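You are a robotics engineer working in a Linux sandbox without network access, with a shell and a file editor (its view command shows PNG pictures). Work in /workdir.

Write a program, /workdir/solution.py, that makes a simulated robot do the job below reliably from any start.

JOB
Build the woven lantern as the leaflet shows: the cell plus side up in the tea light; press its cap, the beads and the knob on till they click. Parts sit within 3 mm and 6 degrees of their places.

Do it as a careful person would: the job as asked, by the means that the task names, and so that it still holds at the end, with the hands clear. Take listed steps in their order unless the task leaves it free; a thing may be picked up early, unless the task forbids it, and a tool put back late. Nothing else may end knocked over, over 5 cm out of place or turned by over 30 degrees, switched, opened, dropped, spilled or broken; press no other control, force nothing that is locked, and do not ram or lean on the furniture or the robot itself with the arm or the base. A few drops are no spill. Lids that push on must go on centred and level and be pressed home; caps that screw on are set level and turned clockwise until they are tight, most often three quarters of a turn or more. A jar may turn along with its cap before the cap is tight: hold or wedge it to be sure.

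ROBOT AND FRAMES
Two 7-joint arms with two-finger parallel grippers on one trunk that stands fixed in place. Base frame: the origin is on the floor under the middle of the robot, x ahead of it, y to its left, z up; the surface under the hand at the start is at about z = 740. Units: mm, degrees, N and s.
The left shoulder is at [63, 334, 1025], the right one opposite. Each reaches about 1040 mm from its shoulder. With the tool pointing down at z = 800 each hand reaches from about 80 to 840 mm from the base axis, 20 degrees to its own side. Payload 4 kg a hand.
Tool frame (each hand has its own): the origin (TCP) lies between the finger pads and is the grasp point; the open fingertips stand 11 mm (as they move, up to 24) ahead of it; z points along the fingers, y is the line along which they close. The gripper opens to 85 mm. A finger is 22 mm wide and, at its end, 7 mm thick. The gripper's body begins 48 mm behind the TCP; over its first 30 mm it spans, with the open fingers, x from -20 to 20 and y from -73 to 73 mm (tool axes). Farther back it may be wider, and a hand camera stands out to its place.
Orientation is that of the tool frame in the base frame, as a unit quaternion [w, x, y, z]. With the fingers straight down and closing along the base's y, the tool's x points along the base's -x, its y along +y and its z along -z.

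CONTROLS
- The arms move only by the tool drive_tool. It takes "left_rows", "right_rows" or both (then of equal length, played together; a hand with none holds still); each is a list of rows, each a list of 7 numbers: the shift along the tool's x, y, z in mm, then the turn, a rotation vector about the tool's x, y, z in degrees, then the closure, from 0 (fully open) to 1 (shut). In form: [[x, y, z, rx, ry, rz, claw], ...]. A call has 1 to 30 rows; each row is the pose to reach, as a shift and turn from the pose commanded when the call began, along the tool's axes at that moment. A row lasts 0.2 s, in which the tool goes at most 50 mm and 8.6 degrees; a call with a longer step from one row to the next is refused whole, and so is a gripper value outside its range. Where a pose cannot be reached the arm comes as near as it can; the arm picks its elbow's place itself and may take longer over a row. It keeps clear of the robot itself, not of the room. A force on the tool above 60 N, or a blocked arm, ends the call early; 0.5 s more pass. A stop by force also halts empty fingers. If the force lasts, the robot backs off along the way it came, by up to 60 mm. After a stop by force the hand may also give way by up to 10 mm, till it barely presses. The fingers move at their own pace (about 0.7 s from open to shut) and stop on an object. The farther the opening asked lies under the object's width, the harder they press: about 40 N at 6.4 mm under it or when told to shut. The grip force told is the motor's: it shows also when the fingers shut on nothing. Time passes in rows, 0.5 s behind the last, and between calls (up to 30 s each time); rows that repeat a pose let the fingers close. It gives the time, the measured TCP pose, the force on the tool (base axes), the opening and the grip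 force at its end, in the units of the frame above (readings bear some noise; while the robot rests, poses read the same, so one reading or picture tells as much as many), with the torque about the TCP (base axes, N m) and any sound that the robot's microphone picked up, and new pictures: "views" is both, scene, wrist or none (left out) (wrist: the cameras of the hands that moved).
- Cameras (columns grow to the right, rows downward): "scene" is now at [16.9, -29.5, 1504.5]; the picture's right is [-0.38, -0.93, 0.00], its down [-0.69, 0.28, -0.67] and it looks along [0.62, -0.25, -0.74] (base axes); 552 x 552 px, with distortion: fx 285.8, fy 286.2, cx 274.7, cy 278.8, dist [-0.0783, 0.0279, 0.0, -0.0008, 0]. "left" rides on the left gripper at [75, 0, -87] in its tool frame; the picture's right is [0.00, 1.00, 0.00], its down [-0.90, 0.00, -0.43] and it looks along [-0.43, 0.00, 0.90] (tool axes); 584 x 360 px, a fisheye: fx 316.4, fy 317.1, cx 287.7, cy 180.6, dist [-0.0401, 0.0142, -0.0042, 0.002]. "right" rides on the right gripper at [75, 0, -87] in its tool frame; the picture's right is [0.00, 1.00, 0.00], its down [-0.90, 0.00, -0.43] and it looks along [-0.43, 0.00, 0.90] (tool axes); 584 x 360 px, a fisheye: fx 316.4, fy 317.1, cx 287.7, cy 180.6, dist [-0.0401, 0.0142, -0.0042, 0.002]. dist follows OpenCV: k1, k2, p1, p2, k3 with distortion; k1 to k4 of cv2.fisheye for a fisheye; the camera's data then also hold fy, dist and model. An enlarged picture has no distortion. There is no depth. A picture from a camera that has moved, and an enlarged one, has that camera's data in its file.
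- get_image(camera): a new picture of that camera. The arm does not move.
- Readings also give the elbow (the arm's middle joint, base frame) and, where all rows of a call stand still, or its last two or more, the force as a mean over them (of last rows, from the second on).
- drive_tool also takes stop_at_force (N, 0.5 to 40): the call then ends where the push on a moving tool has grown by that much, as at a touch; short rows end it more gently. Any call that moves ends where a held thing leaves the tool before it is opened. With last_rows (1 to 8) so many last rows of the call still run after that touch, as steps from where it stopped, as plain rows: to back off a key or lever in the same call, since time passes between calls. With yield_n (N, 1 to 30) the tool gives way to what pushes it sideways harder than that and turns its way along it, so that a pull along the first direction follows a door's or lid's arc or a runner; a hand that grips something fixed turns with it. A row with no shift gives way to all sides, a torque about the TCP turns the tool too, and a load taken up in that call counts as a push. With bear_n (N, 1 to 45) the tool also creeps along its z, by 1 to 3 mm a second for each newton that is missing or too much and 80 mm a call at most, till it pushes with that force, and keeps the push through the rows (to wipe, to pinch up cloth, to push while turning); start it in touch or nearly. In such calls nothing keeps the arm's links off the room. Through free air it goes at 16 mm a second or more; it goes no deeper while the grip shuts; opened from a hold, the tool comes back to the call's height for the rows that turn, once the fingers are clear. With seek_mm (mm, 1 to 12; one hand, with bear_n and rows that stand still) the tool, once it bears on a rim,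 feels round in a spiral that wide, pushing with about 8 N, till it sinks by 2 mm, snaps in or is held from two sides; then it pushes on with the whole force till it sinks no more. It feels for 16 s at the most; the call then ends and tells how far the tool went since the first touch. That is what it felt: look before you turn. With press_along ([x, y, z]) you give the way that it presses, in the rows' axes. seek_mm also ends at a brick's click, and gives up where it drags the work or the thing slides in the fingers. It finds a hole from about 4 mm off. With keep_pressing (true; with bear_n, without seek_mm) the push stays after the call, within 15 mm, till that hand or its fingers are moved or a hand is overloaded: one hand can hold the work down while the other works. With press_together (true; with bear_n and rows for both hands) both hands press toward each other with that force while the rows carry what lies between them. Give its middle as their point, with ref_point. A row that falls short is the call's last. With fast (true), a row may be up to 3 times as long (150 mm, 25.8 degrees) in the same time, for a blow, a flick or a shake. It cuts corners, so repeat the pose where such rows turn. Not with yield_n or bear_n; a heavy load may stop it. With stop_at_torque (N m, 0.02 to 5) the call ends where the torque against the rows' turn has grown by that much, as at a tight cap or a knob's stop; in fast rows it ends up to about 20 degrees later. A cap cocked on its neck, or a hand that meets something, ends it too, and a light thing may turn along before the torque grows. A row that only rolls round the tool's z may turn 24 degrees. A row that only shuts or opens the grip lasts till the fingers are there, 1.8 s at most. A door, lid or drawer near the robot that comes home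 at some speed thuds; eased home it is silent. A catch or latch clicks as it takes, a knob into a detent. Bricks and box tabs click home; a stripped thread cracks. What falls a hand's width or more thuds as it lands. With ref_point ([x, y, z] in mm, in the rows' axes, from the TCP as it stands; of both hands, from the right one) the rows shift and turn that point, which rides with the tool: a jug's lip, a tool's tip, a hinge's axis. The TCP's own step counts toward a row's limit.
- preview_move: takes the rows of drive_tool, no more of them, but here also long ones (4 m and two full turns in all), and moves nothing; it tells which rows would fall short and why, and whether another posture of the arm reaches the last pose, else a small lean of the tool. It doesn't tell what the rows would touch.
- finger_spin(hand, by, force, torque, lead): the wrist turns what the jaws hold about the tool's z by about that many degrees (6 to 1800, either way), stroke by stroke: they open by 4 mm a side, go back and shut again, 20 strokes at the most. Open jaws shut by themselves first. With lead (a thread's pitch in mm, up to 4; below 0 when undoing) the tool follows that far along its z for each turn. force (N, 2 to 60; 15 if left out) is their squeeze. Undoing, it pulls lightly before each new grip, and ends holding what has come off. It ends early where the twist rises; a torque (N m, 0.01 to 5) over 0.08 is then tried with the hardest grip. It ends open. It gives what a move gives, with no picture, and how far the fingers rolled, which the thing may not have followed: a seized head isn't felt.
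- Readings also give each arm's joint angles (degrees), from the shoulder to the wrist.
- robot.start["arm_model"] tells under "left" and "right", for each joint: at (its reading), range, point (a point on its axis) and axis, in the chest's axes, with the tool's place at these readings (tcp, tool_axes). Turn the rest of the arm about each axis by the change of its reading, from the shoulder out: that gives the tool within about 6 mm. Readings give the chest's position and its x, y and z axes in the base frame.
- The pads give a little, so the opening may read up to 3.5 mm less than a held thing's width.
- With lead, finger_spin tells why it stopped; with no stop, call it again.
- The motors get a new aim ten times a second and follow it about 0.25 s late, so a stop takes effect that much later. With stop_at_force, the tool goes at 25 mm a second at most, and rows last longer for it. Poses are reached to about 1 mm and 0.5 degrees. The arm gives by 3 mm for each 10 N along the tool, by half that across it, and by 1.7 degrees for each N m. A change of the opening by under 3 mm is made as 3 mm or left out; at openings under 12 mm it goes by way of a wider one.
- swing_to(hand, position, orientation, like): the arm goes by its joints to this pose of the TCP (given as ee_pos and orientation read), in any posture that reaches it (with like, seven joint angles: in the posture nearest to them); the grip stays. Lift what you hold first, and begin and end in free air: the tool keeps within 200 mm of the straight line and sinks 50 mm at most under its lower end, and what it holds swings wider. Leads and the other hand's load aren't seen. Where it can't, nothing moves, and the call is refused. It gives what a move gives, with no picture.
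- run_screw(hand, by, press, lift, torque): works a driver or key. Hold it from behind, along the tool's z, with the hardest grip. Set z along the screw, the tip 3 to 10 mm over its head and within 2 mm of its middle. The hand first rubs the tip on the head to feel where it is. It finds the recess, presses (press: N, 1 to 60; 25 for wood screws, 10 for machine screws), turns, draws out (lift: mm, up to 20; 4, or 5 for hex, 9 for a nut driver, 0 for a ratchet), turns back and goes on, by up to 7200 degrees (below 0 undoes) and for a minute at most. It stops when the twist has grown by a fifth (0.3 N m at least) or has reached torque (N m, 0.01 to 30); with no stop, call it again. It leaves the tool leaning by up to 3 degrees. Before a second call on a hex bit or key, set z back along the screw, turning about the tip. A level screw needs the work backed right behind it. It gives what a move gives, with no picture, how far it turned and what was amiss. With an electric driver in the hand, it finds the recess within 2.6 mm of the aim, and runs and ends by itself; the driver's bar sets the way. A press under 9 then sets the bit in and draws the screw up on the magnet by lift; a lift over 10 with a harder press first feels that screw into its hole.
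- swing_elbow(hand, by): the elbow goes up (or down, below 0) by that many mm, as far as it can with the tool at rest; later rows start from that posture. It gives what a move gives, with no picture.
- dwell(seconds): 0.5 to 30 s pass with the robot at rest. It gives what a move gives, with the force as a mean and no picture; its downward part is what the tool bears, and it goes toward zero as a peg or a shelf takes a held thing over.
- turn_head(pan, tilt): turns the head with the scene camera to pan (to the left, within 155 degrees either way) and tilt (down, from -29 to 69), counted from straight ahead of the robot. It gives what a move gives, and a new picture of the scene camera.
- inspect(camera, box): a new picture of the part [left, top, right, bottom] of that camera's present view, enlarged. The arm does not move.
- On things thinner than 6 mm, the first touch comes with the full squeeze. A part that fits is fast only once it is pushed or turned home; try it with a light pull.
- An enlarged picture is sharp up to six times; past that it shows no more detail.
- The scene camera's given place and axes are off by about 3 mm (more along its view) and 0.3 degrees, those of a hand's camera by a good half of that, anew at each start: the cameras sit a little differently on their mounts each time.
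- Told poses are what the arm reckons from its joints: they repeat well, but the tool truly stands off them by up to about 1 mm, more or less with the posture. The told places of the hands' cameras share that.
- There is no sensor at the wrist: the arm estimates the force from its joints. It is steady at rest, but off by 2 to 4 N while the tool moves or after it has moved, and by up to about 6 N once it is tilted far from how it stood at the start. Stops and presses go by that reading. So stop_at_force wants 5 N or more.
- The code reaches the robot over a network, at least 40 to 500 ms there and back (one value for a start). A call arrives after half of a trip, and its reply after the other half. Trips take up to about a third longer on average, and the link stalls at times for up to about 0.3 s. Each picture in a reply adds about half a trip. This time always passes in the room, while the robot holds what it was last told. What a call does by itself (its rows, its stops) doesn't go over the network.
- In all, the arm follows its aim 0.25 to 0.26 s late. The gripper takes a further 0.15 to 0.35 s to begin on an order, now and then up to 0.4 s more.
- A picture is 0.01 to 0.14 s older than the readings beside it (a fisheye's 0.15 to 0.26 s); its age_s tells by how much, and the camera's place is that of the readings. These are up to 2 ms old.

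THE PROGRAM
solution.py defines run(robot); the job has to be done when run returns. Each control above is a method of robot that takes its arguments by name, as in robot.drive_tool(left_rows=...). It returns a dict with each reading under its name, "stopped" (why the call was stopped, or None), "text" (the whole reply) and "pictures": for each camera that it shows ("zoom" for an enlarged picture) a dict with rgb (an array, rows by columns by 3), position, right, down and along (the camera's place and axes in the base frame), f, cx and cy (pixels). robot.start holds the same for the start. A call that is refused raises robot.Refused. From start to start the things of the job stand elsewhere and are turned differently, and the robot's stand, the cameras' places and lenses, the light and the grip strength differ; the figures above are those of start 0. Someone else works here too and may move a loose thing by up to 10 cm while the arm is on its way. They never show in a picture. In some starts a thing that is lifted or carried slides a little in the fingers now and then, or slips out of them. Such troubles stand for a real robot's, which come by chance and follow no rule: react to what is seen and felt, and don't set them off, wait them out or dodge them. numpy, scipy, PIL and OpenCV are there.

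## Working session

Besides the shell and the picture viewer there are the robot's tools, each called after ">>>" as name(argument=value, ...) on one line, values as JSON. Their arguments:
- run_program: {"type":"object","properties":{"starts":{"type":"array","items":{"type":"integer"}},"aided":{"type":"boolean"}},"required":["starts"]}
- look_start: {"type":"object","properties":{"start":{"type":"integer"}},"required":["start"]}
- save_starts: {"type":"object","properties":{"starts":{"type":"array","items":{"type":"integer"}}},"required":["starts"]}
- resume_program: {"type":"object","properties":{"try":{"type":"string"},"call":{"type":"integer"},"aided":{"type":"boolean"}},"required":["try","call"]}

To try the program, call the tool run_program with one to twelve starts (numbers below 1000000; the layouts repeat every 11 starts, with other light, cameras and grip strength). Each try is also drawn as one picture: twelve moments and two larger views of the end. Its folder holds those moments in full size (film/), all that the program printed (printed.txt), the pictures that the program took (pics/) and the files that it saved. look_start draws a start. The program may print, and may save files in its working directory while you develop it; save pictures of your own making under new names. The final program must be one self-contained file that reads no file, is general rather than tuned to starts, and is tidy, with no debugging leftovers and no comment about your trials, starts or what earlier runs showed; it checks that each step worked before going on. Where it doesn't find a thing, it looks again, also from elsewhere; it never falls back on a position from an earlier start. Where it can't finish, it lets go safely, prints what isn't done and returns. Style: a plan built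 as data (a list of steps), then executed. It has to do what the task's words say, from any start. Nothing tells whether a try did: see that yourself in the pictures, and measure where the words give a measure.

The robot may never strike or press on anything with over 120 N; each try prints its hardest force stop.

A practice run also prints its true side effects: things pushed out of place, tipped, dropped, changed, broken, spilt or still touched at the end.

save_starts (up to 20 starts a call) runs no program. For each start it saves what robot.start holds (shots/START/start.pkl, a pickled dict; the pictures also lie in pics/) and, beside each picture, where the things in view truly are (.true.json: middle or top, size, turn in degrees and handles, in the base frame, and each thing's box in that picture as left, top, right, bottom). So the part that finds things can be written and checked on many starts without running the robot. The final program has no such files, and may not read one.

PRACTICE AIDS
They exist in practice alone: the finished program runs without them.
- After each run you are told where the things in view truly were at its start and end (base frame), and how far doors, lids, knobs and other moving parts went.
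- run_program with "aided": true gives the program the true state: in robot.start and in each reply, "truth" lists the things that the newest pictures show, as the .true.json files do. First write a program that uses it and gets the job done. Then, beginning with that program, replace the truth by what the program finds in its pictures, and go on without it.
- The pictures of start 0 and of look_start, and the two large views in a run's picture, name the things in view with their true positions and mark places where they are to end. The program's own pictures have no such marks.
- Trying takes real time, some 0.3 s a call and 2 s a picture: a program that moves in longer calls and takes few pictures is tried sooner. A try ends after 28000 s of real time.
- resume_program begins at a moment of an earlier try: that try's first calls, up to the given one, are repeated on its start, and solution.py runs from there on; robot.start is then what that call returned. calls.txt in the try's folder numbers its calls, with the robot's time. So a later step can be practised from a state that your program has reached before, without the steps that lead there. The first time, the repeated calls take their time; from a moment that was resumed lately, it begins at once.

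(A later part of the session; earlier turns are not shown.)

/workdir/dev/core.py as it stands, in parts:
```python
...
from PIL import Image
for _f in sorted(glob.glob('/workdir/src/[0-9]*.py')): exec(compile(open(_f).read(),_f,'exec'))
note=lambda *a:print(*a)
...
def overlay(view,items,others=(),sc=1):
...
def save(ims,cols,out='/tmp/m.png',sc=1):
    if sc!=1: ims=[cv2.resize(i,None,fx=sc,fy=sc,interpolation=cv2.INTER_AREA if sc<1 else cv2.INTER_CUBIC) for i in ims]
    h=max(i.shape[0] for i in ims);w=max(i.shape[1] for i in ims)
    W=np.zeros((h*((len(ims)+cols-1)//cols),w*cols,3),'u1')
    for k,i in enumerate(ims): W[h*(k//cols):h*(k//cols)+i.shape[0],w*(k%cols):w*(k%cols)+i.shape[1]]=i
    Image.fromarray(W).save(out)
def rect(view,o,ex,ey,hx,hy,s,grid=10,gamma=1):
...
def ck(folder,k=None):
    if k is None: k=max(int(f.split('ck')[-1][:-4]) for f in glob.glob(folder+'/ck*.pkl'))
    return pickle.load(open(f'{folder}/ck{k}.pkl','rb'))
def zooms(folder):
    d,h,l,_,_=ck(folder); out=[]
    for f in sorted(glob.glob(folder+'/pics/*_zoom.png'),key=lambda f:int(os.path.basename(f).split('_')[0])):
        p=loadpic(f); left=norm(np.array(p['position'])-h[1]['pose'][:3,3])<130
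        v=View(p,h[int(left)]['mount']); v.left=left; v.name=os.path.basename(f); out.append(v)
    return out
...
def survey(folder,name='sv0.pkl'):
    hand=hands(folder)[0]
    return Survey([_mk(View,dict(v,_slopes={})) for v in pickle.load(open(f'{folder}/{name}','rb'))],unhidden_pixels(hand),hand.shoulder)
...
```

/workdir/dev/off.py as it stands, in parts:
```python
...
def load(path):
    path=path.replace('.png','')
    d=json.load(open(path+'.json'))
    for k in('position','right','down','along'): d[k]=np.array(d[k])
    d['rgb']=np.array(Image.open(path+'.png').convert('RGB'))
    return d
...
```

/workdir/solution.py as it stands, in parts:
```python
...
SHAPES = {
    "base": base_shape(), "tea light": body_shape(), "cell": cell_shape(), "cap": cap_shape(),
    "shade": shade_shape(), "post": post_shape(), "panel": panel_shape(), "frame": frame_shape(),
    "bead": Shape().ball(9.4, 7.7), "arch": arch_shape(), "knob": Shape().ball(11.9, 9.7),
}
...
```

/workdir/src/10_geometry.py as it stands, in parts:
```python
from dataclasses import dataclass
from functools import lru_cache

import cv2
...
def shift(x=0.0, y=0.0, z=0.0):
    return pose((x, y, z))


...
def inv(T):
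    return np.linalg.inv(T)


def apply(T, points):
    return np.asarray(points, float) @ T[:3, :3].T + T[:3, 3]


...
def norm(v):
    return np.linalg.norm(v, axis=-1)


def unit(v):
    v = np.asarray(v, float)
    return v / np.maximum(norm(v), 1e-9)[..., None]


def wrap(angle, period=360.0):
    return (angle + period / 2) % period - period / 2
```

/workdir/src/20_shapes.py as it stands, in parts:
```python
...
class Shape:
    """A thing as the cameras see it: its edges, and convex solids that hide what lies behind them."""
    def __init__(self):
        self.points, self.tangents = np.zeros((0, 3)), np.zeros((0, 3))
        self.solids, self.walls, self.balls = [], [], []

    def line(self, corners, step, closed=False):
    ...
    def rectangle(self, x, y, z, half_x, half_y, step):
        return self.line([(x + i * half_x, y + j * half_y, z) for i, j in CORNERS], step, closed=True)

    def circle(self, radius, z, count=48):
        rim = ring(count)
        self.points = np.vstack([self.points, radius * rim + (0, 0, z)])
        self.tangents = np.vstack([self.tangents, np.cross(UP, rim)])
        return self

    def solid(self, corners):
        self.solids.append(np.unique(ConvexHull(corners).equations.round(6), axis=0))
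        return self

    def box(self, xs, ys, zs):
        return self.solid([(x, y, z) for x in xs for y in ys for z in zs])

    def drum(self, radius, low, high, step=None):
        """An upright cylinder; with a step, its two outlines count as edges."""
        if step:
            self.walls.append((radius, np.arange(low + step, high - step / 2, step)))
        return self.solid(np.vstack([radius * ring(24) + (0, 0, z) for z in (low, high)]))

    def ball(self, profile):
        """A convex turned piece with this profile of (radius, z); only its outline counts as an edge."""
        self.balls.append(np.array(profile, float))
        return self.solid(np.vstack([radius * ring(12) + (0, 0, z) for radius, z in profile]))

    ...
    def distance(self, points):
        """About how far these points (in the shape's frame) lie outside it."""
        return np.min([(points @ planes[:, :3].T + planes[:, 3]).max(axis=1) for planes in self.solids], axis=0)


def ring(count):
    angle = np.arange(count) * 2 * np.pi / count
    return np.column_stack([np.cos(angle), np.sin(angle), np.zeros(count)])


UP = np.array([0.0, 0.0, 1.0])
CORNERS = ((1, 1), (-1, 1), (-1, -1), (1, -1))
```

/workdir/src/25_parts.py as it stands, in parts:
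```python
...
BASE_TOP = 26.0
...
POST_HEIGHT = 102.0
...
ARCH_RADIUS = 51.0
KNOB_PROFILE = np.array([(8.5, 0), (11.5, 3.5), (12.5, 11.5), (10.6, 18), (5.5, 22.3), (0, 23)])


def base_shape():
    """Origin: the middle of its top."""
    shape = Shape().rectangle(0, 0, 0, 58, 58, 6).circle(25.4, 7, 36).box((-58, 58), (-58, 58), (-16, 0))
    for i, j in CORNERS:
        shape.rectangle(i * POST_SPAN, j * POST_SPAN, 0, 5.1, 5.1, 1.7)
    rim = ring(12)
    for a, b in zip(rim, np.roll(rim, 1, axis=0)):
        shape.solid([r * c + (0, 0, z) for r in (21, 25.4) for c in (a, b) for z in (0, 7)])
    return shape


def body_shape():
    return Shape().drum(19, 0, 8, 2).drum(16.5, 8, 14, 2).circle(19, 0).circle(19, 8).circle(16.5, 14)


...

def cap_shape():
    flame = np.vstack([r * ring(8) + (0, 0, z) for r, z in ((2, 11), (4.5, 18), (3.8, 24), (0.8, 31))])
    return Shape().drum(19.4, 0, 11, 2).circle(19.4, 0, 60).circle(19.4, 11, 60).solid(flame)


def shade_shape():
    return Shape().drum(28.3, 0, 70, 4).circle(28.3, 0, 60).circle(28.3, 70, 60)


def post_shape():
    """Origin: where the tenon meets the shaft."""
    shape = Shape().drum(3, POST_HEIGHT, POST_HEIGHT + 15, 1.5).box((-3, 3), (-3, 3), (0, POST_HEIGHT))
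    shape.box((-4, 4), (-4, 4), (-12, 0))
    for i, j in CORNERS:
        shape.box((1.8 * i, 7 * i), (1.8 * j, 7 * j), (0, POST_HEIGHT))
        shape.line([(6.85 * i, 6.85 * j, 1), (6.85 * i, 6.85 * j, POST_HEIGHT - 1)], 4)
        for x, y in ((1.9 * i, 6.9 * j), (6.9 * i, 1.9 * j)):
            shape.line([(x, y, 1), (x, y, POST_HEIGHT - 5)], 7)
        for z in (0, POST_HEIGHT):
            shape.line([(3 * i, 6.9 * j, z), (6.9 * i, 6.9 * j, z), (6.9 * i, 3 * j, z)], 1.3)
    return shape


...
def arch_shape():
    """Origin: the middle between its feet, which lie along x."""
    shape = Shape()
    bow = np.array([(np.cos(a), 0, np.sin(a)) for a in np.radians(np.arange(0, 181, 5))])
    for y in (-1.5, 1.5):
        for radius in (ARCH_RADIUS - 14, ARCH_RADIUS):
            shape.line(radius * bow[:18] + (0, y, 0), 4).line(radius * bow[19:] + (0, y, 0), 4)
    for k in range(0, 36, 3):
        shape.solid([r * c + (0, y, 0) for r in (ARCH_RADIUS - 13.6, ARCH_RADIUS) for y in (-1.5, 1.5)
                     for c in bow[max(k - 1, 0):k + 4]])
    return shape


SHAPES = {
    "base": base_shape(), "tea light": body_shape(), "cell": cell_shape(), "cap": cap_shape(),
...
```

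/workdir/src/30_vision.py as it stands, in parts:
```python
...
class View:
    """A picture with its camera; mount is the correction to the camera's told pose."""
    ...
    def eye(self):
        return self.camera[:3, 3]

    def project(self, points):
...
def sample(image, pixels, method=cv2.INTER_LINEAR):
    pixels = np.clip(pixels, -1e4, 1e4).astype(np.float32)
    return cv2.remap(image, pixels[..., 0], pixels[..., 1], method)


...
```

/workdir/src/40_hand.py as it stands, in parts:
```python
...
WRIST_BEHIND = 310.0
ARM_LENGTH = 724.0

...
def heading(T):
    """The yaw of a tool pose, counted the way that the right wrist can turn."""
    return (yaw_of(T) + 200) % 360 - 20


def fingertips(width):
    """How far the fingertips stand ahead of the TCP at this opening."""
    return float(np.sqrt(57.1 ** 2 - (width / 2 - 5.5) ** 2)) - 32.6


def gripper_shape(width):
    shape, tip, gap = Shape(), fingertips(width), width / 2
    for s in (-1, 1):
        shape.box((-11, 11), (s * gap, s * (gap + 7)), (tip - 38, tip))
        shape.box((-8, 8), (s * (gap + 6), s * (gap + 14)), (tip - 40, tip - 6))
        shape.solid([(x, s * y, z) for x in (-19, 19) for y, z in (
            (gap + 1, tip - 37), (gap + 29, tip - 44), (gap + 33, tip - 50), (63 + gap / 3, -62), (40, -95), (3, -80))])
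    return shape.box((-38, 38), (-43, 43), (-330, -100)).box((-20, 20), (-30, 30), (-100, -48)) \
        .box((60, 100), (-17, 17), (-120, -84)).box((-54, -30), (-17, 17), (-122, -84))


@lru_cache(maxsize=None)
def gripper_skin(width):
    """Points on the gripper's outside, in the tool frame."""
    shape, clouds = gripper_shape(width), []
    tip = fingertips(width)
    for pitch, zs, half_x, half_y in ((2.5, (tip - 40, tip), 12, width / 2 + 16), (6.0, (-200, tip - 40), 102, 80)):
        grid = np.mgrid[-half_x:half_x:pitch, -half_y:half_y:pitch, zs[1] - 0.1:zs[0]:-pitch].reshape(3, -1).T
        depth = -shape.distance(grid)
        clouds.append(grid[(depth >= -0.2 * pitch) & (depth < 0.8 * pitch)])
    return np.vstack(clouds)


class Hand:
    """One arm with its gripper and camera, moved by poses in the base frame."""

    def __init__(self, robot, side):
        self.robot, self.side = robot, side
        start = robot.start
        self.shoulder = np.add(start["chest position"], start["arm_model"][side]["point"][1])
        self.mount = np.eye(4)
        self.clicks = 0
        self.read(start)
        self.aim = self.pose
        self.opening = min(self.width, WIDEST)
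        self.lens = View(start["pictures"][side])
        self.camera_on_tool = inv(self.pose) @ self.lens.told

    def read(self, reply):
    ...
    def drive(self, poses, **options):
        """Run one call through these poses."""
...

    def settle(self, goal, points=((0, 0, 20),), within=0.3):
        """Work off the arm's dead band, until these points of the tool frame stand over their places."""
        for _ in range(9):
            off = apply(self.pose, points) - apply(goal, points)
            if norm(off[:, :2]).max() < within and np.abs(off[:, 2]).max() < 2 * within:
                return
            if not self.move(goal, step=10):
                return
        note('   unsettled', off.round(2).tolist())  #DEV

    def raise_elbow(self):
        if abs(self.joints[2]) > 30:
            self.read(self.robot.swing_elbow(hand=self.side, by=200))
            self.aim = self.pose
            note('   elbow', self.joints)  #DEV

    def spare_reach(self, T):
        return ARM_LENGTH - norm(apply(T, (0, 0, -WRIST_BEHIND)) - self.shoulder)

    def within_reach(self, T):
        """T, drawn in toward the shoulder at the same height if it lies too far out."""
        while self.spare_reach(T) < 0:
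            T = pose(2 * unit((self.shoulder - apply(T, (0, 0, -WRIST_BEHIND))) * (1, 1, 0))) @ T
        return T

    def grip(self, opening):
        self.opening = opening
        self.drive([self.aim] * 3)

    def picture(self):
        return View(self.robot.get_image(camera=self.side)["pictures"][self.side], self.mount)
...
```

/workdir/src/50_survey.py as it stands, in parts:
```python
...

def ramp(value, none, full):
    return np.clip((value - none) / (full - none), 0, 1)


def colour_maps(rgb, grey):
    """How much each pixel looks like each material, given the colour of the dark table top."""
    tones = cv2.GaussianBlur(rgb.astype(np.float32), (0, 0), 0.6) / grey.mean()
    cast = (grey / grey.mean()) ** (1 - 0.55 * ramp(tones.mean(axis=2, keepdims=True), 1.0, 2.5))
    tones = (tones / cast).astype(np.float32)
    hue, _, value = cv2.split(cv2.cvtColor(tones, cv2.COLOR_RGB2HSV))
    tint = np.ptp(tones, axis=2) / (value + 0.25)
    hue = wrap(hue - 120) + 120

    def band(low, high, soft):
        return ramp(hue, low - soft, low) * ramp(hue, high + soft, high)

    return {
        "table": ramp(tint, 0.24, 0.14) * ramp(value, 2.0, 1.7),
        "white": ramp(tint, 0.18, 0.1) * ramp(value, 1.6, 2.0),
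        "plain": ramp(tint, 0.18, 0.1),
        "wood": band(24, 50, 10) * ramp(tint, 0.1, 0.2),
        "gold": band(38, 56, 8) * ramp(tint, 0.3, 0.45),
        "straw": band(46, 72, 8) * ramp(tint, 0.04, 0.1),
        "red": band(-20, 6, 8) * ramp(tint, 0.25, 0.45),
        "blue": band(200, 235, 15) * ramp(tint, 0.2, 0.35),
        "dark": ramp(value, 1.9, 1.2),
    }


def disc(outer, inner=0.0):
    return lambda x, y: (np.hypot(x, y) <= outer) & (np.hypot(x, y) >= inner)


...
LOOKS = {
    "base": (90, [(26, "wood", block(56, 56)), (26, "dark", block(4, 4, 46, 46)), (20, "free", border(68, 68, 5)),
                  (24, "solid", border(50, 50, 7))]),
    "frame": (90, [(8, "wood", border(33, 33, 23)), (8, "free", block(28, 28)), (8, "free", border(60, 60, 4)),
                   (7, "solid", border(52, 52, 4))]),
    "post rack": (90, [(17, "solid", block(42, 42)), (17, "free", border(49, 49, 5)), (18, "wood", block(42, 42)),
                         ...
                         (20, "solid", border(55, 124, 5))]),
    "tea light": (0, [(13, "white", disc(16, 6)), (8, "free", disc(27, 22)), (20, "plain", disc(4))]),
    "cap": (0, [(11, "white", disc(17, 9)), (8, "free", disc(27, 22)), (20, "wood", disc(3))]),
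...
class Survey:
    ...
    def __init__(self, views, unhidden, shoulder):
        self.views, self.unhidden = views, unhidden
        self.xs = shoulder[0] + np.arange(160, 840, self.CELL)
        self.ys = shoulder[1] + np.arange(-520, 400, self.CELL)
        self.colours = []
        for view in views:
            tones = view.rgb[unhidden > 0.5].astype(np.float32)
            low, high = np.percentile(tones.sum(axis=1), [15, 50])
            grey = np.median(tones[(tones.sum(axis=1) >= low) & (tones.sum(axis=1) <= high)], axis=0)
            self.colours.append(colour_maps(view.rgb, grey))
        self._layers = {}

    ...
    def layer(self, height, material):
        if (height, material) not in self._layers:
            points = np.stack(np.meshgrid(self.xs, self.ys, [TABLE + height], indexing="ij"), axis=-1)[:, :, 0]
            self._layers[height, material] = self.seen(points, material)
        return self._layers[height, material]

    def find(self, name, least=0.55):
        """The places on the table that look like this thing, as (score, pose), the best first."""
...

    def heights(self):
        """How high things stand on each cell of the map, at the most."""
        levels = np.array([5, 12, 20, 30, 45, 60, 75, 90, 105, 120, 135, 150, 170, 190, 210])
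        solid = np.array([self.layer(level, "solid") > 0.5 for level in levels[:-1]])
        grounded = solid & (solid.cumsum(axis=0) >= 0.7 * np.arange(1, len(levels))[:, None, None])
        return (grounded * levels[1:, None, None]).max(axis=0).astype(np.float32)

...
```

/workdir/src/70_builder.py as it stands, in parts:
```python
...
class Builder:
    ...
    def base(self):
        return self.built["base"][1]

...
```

View /tmp/m.png

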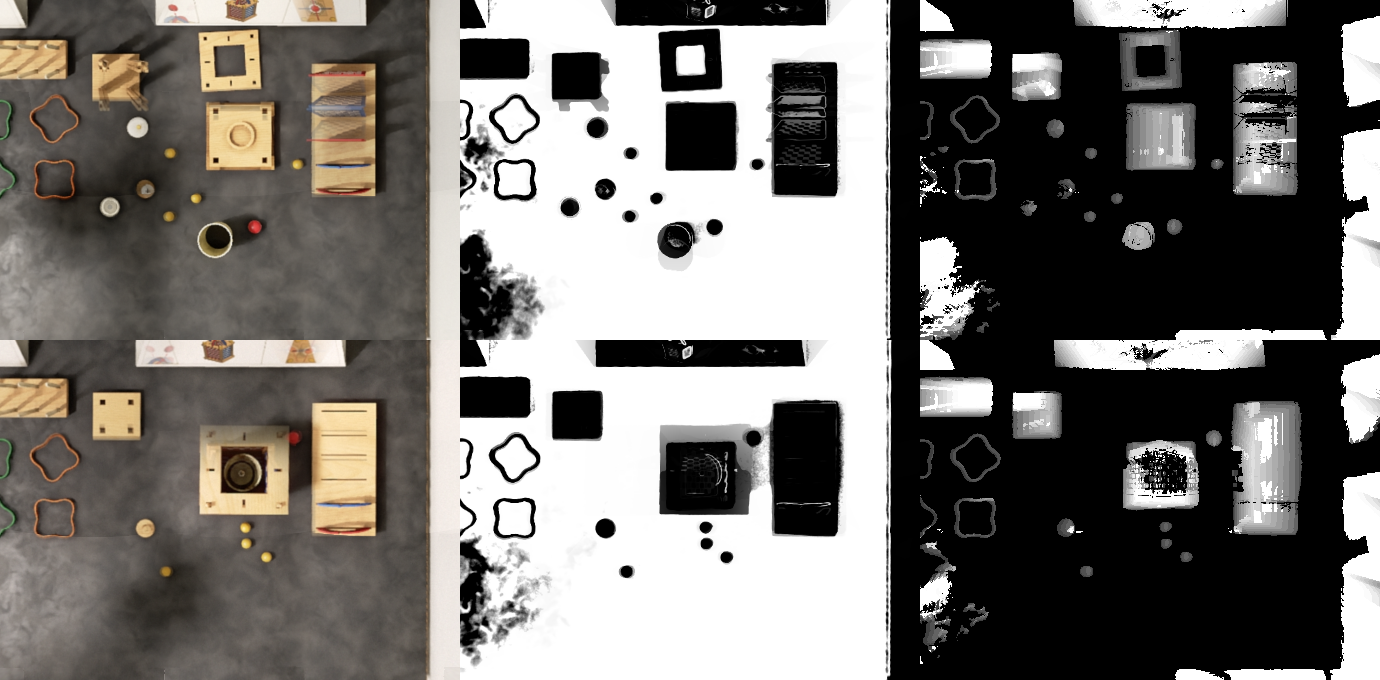

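```bash
cd /workdir && cat > /tmp/a.py <<'E'
exec(open('/workdir/dev/core.py').read())
ims=[]
for s in (0,1):
    v=View(pickle.load(open(f'shots/{s}/start.pkl','rb'))['pictures']['scene'])
    if s==0: ims.append(rect(v,(400,-400,740),(0,-1,0),(1,0,0),600,600,.4,200))
    ims.append(rect(v,(0,-800,0),(0,-1,0),(1,0,0),600,600,.4,200))
F='runs/012_start3'; Z=zooms(F); base=ck(F)[0]['built']['base'][1]
jig=Shape().rectangle(0,0,-26,68,68,4).rectangle(0,0,-16,68,68,4).box((-68,68),(-68,68),(-26,-16))
for i,j in CORNERS: jig.line([(40*i,66*j,-8),(66*i,66*j,-8),(66*i,40*j,-8)],3)
ims+=[cv2.resize(overlay(v,[(jig,base)],[(SHAPES['base'],base)]),(480,480),interpolation=cv2.INTER_AREA) for v in (Z[0],Z[2],Z[4])]
save(ims,3)
E
python3 /tmp/a.py
```

```text
(no output)
```

View /tmp/m.png

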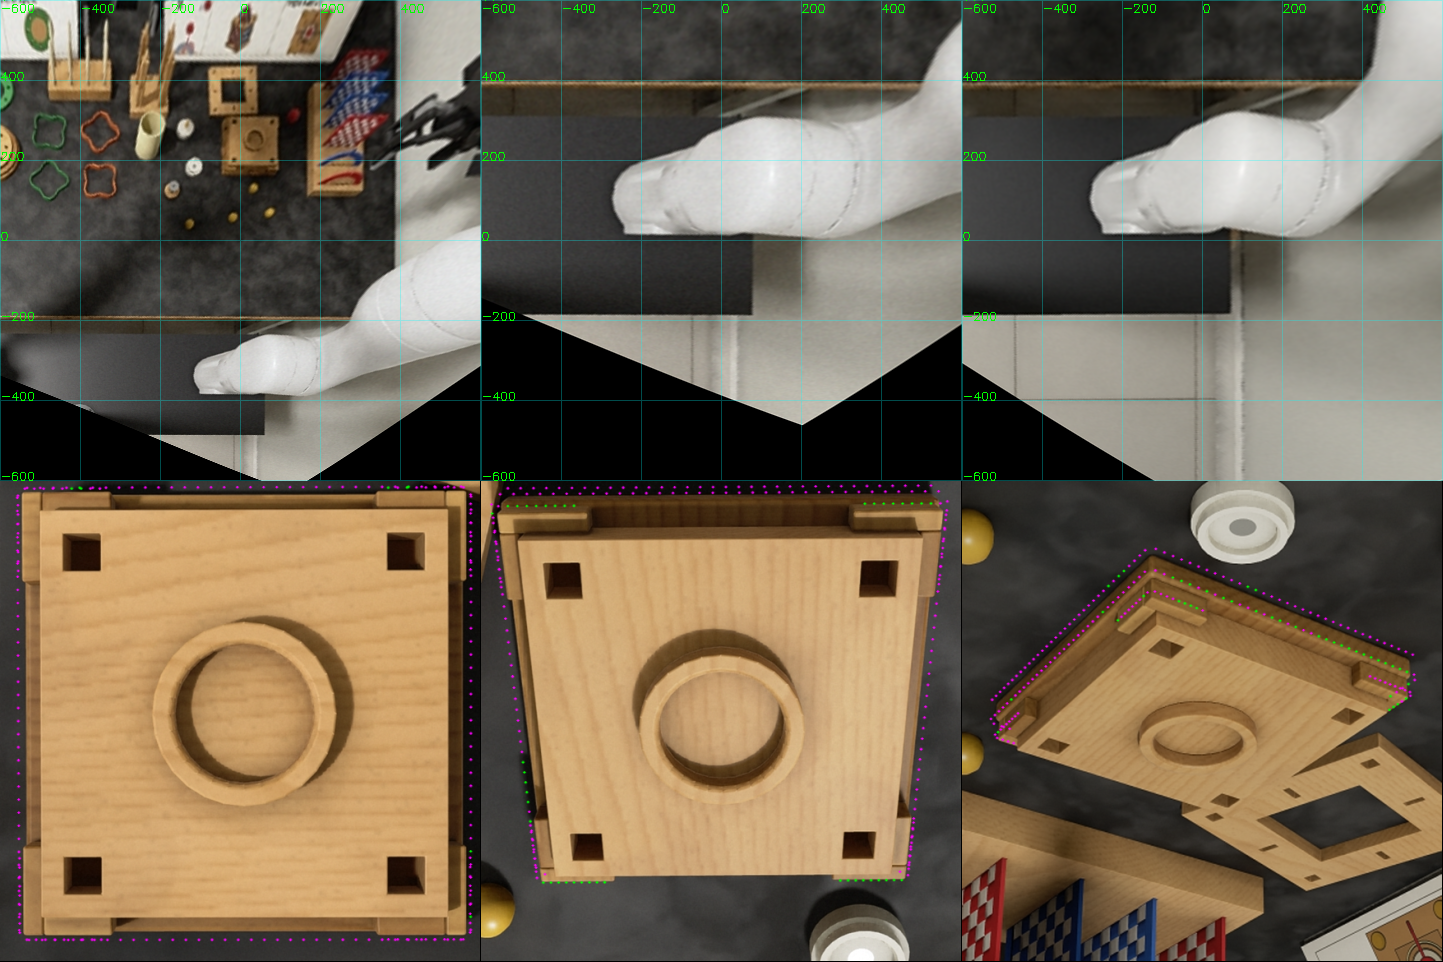

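```bash
cd /workdir && cp -r src /tmp/src_v1 && python3 - <<'E'
def sub(p,*pairs):
    s=open(p).read()
    for a,b in zip(pairs[::2],pairs[1::2]):
        if isinstance(a,tuple):
            i=s.index(a[0]); j=s.index(a[1],i) if a[1] else len(s); s=s[:i]+b+s[j:]
        else:
            assert a in s,a; s=s.replace(a,b)
    open(p,'w').write(s)
import inspect
open('dev/ed.py','w').write('''def sub(p,*pairs):
    s=open(p).read()
    for a,b in zip(pairs[::2],pairs[1::2]):
        if isinstance(a,tuple):
            i=s.index(a[0]); j=s.index(a[1],i) if a[1] else len(s); s=s[:i]+b+s[j:]
        else:
            assert a in s,a; s=s.replace(a,b)
    open(p,'w').write(s)
''')
sub('src/20_shapes.py',
"        self.solids, self.walls, self.balls = [], [], []\n","        self.corners = np.zeros((0, 3))\n        self.solids, self.walls, self.balls = [], [], []\n",
"    def solid(self, corners):\n","    def solid(self, corners):\n        self.corners = np.vstack([self.corners, corners])\n",
'''def ring(count):''','''def clearance(points, things, most=15.0):
    """How far each point lies outside these things, given as (shape, pose); at most so far."""
    room = np.full(len(points), most)
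    for shape, T in things:
        local = apply(inv(T), points)
        near = ((local > shape.corners.min(axis=0) - most) & (local < shape.corners.max(axis=0) + most)).all(axis=1)
        if near.any():
            room[near] = np.minimum(room[near], shape.distance(local[near]))
    return room


def ring(count):''')
sub('src/25_parts.py',
("KNOB_PROFILE = ","\n\n\ndef base_shape"),"BEAD_PROFILE = np.array([(7.45, 0), (9.03, 2.9), (9.55, 9.2), (8.15, 13.5), (4.65, 16.8), (0, 17.4)])",
("def body_shape","def cap_shape"),'''def jig_shape():
    """Origin: that of the base."""
    return Shape().box((-66, 66), (-66, 66), (-BASE_TOP, -7))


def body_shape():
    shape = Shape().drum(19, 0, 9, 2).circle(19, 0).circle(19, 9).circle(16.5, 14).circle(5, 10.3, 30)
    return shape.tube(13.7, 16.5, 9, 14)


def cell_shape():
    return Shape().drum(12.25, 0, 5).circle(12.25, 0, 24).circle(12.25, 5, 72)


''',
("    rim = ring(12)\n","\n\ndef jig_shape"),"    return shape.tube(20.5, 25.4, 0, 7)\n",
"Shape().drum(28.3, 0, 70, 4).circle(28.3, 0, 60)","Shape().tube(26, 28.3, 0, 70).outlines(28.3, 0, 70, 4).circle(28.3, 0, 60)",
"Shape().drum(19.4, 0, 11, 2)","Shape().drum(19.4, 0, 11).outlines(19.4, 0, 11, 2)",
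"Shape().drum(19, 0, 9, 2)","Shape().drum(19, 0, 9)",
"Shape().drum(3, POST_HEIGHT, POST_HEIGHT + 15, 1.5).box((-3, 3), (-3, 3), (0, POST_HEIGHT))\n    shape.box((-4, 4), (-4, 4), (-12, 0))",
"Shape().drum(3, POST_HEIGHT, POST_HEIGHT + 18).outlines(3, POST_HEIGHT, POST_HEIGHT + 15, 1.5)\n    shape.box((-3, 3), (-3, 3), (0, POST_HEIGHT)).box((-4.7, 4.7), (-4.7, 4.7), (-12, 0))",
'''    for k in range(0, 36, 3):''','''        for x in (-44, 44):
            shape.line([(x - 5, y, 0), (x - 5, y, -5), (x - 3.5, y, -7), (x + 3.5, y, -7), (x + 5, y, -5),
                        (x + 5, y, 0)], 2.5)
    shape.box((-49, -39), (-1.5, 1.5), (-7, 0)).box((39, 49), (-1.5, 1.5), (-7, 0))
    for k in range(0, 36, 3):''',
("SHAPES = {",None),'''BASE, JIG = base_shape(), jig_shape()
POST_RACK = Shape().box((-45, 45), (-45, 45), (0, 18))
CARD_RACK = Shape().box((-61, 61), (-130, 130), (0, 21))
''')
sub('src/40_hand.py',
("    def settle(","    def raise_elbow"),'''    def settle(self, goal, points=((0, 0, 20),), within=0.3):
        """Approach the goal anew, which beats the arm's dead band, until these points of the tool frame are there."""
        for _ in range(6):
            off = apply(self.pose, points) - apply(goal, points)
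            if self.stopped or (norm(off[:, :2]).max() < within and np.abs(off[:, 2]).max() < 0.7):
                return
            self.drive([shift(0, 1.5, 3) @ goal] * 2 + [goal] * 2)
        note('   unsettled', off.round(2).tolist())  #DEV

''',
'''            self.aim = self.pose
            note('   elbow\'''','''            self.aim, self.stopped = self.pose, None
            note('   elbow\'''',
("    def spare_reach","    def within_reach"),'''    def spare_reach(self, T):
        return ARM_LENGTH - norm(apply(T, (0, 0, -WRIST_BEHIND)) - self.shoulder)

    def can_take_up(self, T):
        """Whether the arm gets to this pose with its elbow up and no joint near its end."""
        span = apply(T, (0, 0, -WRIST_BEHIND)) - self.shoulder
        if not (norm(span) <= ARM_LENGTH and norm(span[:2]) > 250 and 50 <= heading(T) <= 310):
            return False
        droop = np.arccos((FOREARM ** 2 + span @ span - UPPER_ARM ** 2) / (2 * FOREARM * norm(span)))
        droop -= np.arcsin(unit(span)[2])
        forearm = np.cos(droop) * unit(span * (1, 1, 0)) - np.sin(droop) * UP
        return forearm @ T[:3, 2] > np.cos(np.radians(110))

''',
"ARM_LENGTH = 724.0","UPPER_ARM, FOREARM, ARM_LENGTH = 421.0, 314.0, 724.0",
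'''    """Points on the gripper's outside, in the tool frame."""''','''    """Points on the outside of the gripper and the wrist, in the tool frame."""''',
"(6.0, (-200, tip - 40), 102, 80)):","(5.0, (-130, tip - 40), 102, 80),\n                                      (12.6, (-330, -130), 38, 44)):",
"grid = np.mgrid[-half_x:half_x:pitch, -half_y:half_y:pitch, zs[1] - 0.1:zs[0]:-pitch].reshape(3, -1).T",
"grid = np.mgrid[-half_x:half_x:pitch, -half_y:half_y:pitch, zs[1] - 0.1:zs[0]:-pitch].reshape(3, -1).T")
sub('src/40_hand.py',
("    shape, clouds = gripper_shape(width), []","\n\nclass Hand"),'''    clouds = []
    for corners in gripper_solids(width):
        pitch = 3.0 if corners[:, 2].max() > 0 else 7.0 if corners[:, 2].min() > -200 else 14.0
        for a, b, c in corners[ConvexHull(corners).simplices]:
            u, v = np.meshgrid(*[np.linspace(0, 1, int(norm(end - a) / pitch) + 2) for end in (b, c)])
            u, v = u[u + v < 1.001, None], v[u + v < 1.001, None]
            clouds.append(a + u * (b - a) + v * (c - a))
    return np.unique(np.vstack(clouds).round(1), axis=0)
''',
("def gripper_shape(width):","@lru_cache"),'''def gripper_solids(width):
    """The corners of the convex pieces of the fingers, the gripper's body with the wrist, and the camera."""
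    tip, gap = fingertips(width), width / 2
    boxes = [((-40, 40), (-43, 43), (-330, -100)), ((-20, 20), (-30, 30), (-100, -48)),
             ((60, 100), (-17, 17), (-120, -84)), ((-54, -30), (-17, 17), (-122, -84))]
    links = ((gap + 1, tip - 37), (gap + 29, tip - 44), (gap + 33, tip - 50), (63 + gap / 3, -62), (40, -95), (3, -80))
    solids = []
    for s in (-1, 1):
        boxes += [((-11, 11), (s * gap, s * (gap + 7)), (tip - 38, tip)),
                  ((-8, 8), (s * (gap + 6), s * (gap + 14)), (tip - 40, tip - 6))]
        solids.append([(x, s * y, z) for x in (-19, 19) for y, z in links])
    return [np.array(corners, float) for corners in solids + [list(product(*box)) for box in boxes]]


def gripper_shape(width):
    shape = Shape()
    for corners in gripper_solids(width):
        shape.solid(corners)
    return shape


''')
sub('src/10_geometry.py',"from functools import lru_cache\n","from functools import cached_property, lru_cache\nfrom itertools import product\n",
"def wrap(angle","def ramp(value, none, full):\n    return np.clip((value - none) / (full - none), 0, 1)\n\n\ndef wrap(angle")
sub('src/50_survey.py',("def ramp(","def colour_maps"),"",
'''        "white": ramp(tint, 0.18, 0.1) * ramp(value, 1.6, 2.0),''',
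'''        "white": ramp(tint, 0.2, 0.12) * ramp(value / ground, 1.4, 1.8),''',
'''    hue = wrap(hue - 120) + 120
''','''    hue = wrap(hue - 120) + 120
    ground = np.maximum(cv2.morphologyEx(cv2.blur(value, (9, 9)), cv2.MORPH_OPEN, np.ones((45, 45))), 0.8)
''',
'''"table": ramp(tint, 0.24, 0.14) * ramp(value, 2.0, 1.7),''','''"table": ramp(tint, 0.24, 0.14) * np.maximum(ramp(value, 1.9, 1.6), ramp(value, 2.5, 2.2) * (value < 1.4 * ground)),''',
'''(8, "free", disc(27, 22)), (20, "plain", disc(4))]''','''(8, "free", disc(27, 22)), (20, "plain", disc(4)),
                      (8, "solid", disc(17, 7))]''',
'''    def heights(self):''','''    @cached_property
    def heights(self):''')
E
cat > /tmp/a.py <<'E'
import re
src=open('/workdir/dev/core.py').read().replace("[0-9]*.py","[1-5]*.py"); exec(src)
print(len(gripper_skin(30)))
sv=survey('runs/012_start2')
best=[]
for x0 in range(840,866,3):
  for lean in range(5,40,3):
    y,z=np.meshgrid(np.arange(-600,-300,3.),np.arange(10,90,3.)); P=np.stack([x0+z*np.tan(np.radians(lean)),y,740+z],-1)
    I=[(sample(v.rgb,v.project(P)).mean(2),sample(sv.unhidden,v.project(P))>.5) for v in sv.views]
    c=[np.corrcoef(a[m&n],b[m&n])[0,1] for i,(a,m) in enumerate(I) for b,n in I[:i] if (m&n).sum()>800]
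    best.append((np.mean(c),x0,lean,len(c)))
print(sorted(best)[-3:])
for s in range(6):
    sv=survey('runs/012_start%d'%s); t=sv.layer(0,'table')
    print(s,[(k,[round(s,2) for s,T in sv.find(k,.45)][:5 if k=='bead' else 2]) for k in LOOKS],sv.ys[(t.mean(0)<.25)&(sv.ys<-450)].max(),sv.xs[(t[:,np.abs(sv.ys+430)<150].mean(1)<.15)&(sv.xs>700)].min())
E
python3 /tmp/a.py
```

```text
Traceback (most recent call last):
  File "/tmp/a.py", line 2, in <module>
    src=open('/workdir/dev/core.py').read().replace("[0-9]*.py","[1-5]*.py"); exec(src)
                                                                              ~~~~^^^^^
  File "<string>", line 3, in <module>
  File "/workdir/src/25_parts.py", line 97, in <module>
    BASE, JIG = base_shape(), jig_shape()
                ~~~~~~~~~~^^
  File "/workdir/src/25_parts.py", line 17, in base_shape
    return shape.tube(20.5, 25.4, 0, 7)
           ^^^^^^^^^^
AttributeError: 'Shape' object has no attribute 'tube'
```

```bash
cd /workdir && python3 - <<'E'
exec(open('dev/ed.py').read())
sub('src/20_shapes.py',("    def drum(","    def ball("),'''    def outlines(self, radius, low, high, step):
        """The two lines where an upright cylinder turns away from the eye."""
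        self.walls.append((radius, np.arange(low + step, high - step / 2, step)))
        return self

    def drum(self, radius, low, high):
        return self.solid(np.vstack([radius * ring(24) + (0, 0, z) for z in (low, high)]))

    def tube(self, inner, outer, low, high):
        for a, b in zip(ring(12), np.roll(ring(12), 1, axis=0)):
            self.solid([r * c + (0, 0, z) for r in (inner, outer) for c in (a, b) for z in (low, high)])
        return self

''')
E
python3 /tmp/a.py
```

```text
5426
[(np.float64(0.8843523312801027), 843, 32, 3), (np.float64(0.8883200360225568), 849, 26, 3), (np.float64(0.9019346115027053), 846, 29, 3)]
0 [('base', [0.84, 0.72]), ('frame', [0.97, 0.68]), ('post rack', [0.95, 0.78]), ('panel rack', [0.82, 0.67]), ('tea light', [0.93, 0.87]), ('cap', [0.96, 0.6]), ('cell', [0.85, 0.58]), ('shade', [0.89, 0.56]), ('bead', [0.94, 0.93, 0.92, 0.92, 0.6]), ('knob', [0.94, 0.49])] -817.5 847.7Traceback (most recent call last):
  File "/tmp/a.py", line 15, in <module>
    print(s,[(k,[round(s,2) for s,T in sv.find(k,.45)][:5 if k=='bead' else 2]) for k in LOOKS],sv.ys[(t.mean(0)<.25)&(sv.ys<-450)].max(),sv.xs[(t[:,np.abs(sv.ys+430)<150].mean(1)<.15)&(sv.xs>700)].min())
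                                                                                                ~~~~~~~~~~~~~~~~~~~~~~~~~~~~~~~~~~~~~~~^^
    return umr_maximum(a, axis, None, out, keepdims, initial, where)
ValueError: zero-size array to reduction operation maximum which has no identity
```

```bash
cd /workdir && python3 - <<'E'
exec(open('dev/ed.py').read())
sub('src/50_survey.py',"np.arange(-520, 400, self.CELL)","np.arange(-580, 400, self.CELL)",
'''np.maximum(ramp(value, 1.9, 1.6), ramp(value, 2.5, 2.2) * (value < 1.4 * ground)),''','''ramp(value, 2.0, 1.7),''')
E
cat > /tmp/a.py <<'E'
src=open('/workdir/dev/core.py').read().replace("[0-9]*.py","[1-5]*.py"); exec(src)
for s in range(6):
    sv=survey('runs/012_start%d'%s); t=sv.layer(0,'table'); y=sv.ys[(t.mean(0)<.3)&(sv.ys<-450)].max(); j=int((y-sv.ys[0])/2)
    print(s,[(k[:3],[round(s,2) for s,T in sv.find(k,.45)][3 if k=='bead' else 0:5 if k=='bead' else 2]) for k in LOOKS],y,sv.xs[(t[:,np.abs(sv.ys+430)<150].mean(1)<.15)&(sv.xs>700)].min())
    print('   ',t.mean(0)[j-14:j+5:2],t.mean(0)[j+5:j+200].min())
E
python3 /tmp/a.py
```

```text
0 [('bas', [0.9, 0.72]), ('fra', [0.97, 0.66]), ('pos', [0.95, 0.79]), ('pan', [0.84, 0.72]), ('tea', [0.89, 0.87]), ('cap', [0.97, 0.6]), ('cel', [0.83, 0.58]), ('sha', [0.88, 0.6]), ('bea', [0.92, 0.61]), ('kno', [0.94, 0.49])] -799.5 845.7
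    [0.   0.   0.   0.   0.   0.   0.   0.04 0.96 0.49] 0.50940853
1 [('bas', [0.88, 0.73]), ('fra', [0.98, 0.63]), ('pos', [0.93, 0.81]), ('pan', [0.85, 0.75]), ('tea', [0.99, 0.87]), ('cap', [0.96, 0.59]), ('cel', [0.89, 0.59]), ('sha', [0.9, 0.62]), ('bea', [0.92, 0.69]), ('kno', [0.92, 0.49])] -845.4000000000001 855.1
    [0.   0.   0.   0.   0.   0.   0.   0.14 0.96 0.94] 0.47753382
2 [('bas', [0.91, 0.72]), ('fra', [0.98, 0.64]), ('pos', [0.95, 0.78]), ('pan', [0.84, 0.72]), ('tea', [0.9, 0.85]), ('cap', [0.97, 0.59]), ('cel', [0.85, 0.59]), ('sha', [0.82, 0.64]), ('bea', [0.93, 0.73]), ('kno', [0.93, 0.47])] -797.4 849.7
    [0.   0.   0.   0.   0.   0.   0.   0.14 0.86 0.52] 0.5040555
3 [('bas', [0.89, 0.71]), ('fra', [0.94, 0.63]), ('pos', [0.95, 0.79]), ('pan', [0.84, 0.69]), ('tea', [0.9, 0.83]), ('cap', [0.99, 0.59]), ('cel', [0.85, 0.56]), ('sha', [0.91, 0.58]), ('bea', [0.92, 0.59]), ('kno', [0.97, 0.47])] -799.3 843.1
    [0.   0.   0.   0.   0.   0.   0.   0.   0.99 0.64] 0.5224785
4 [('bas', [0.91, 0.73]), ('fra', [0.95, 0.66]), ('pos', [0.92, 0.8]), ('pan', [0.84, 0.68]), ('tea', [0.91, 0.85]), ('cap', [0.94, 0.6]), ('cel', [0.86, 0.59]), ('sha', [0.74, 0.68]), ('bea', [0.93, 0.64]), ('kno', [0.95, 0.45])] -797.5 845.7
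    [0.   0.   0.   0.   0.   0.   0.   0.25 0.77 0.61] 0.4518136
5 [('bas', [0.91, 0.72]), ('fra', [0.97, 0.64]), ('pos', [0.94, 0.8]), ('pan', [0.84, 0.72]), ('tea', [0.96, 0.84]), ('cap', [0.98, 0.6]), ('cel', [0.84, 0.58]), ('sha', [0.86, 0.63]), ('bea', [0.92, 0.73]), ('kno', [0.95, 0.48])] -799.0999999999999 846.7
    [0.   0.   0.   0.   0.   0.   0.   0.   0.97 0.34] 0.4954659
```

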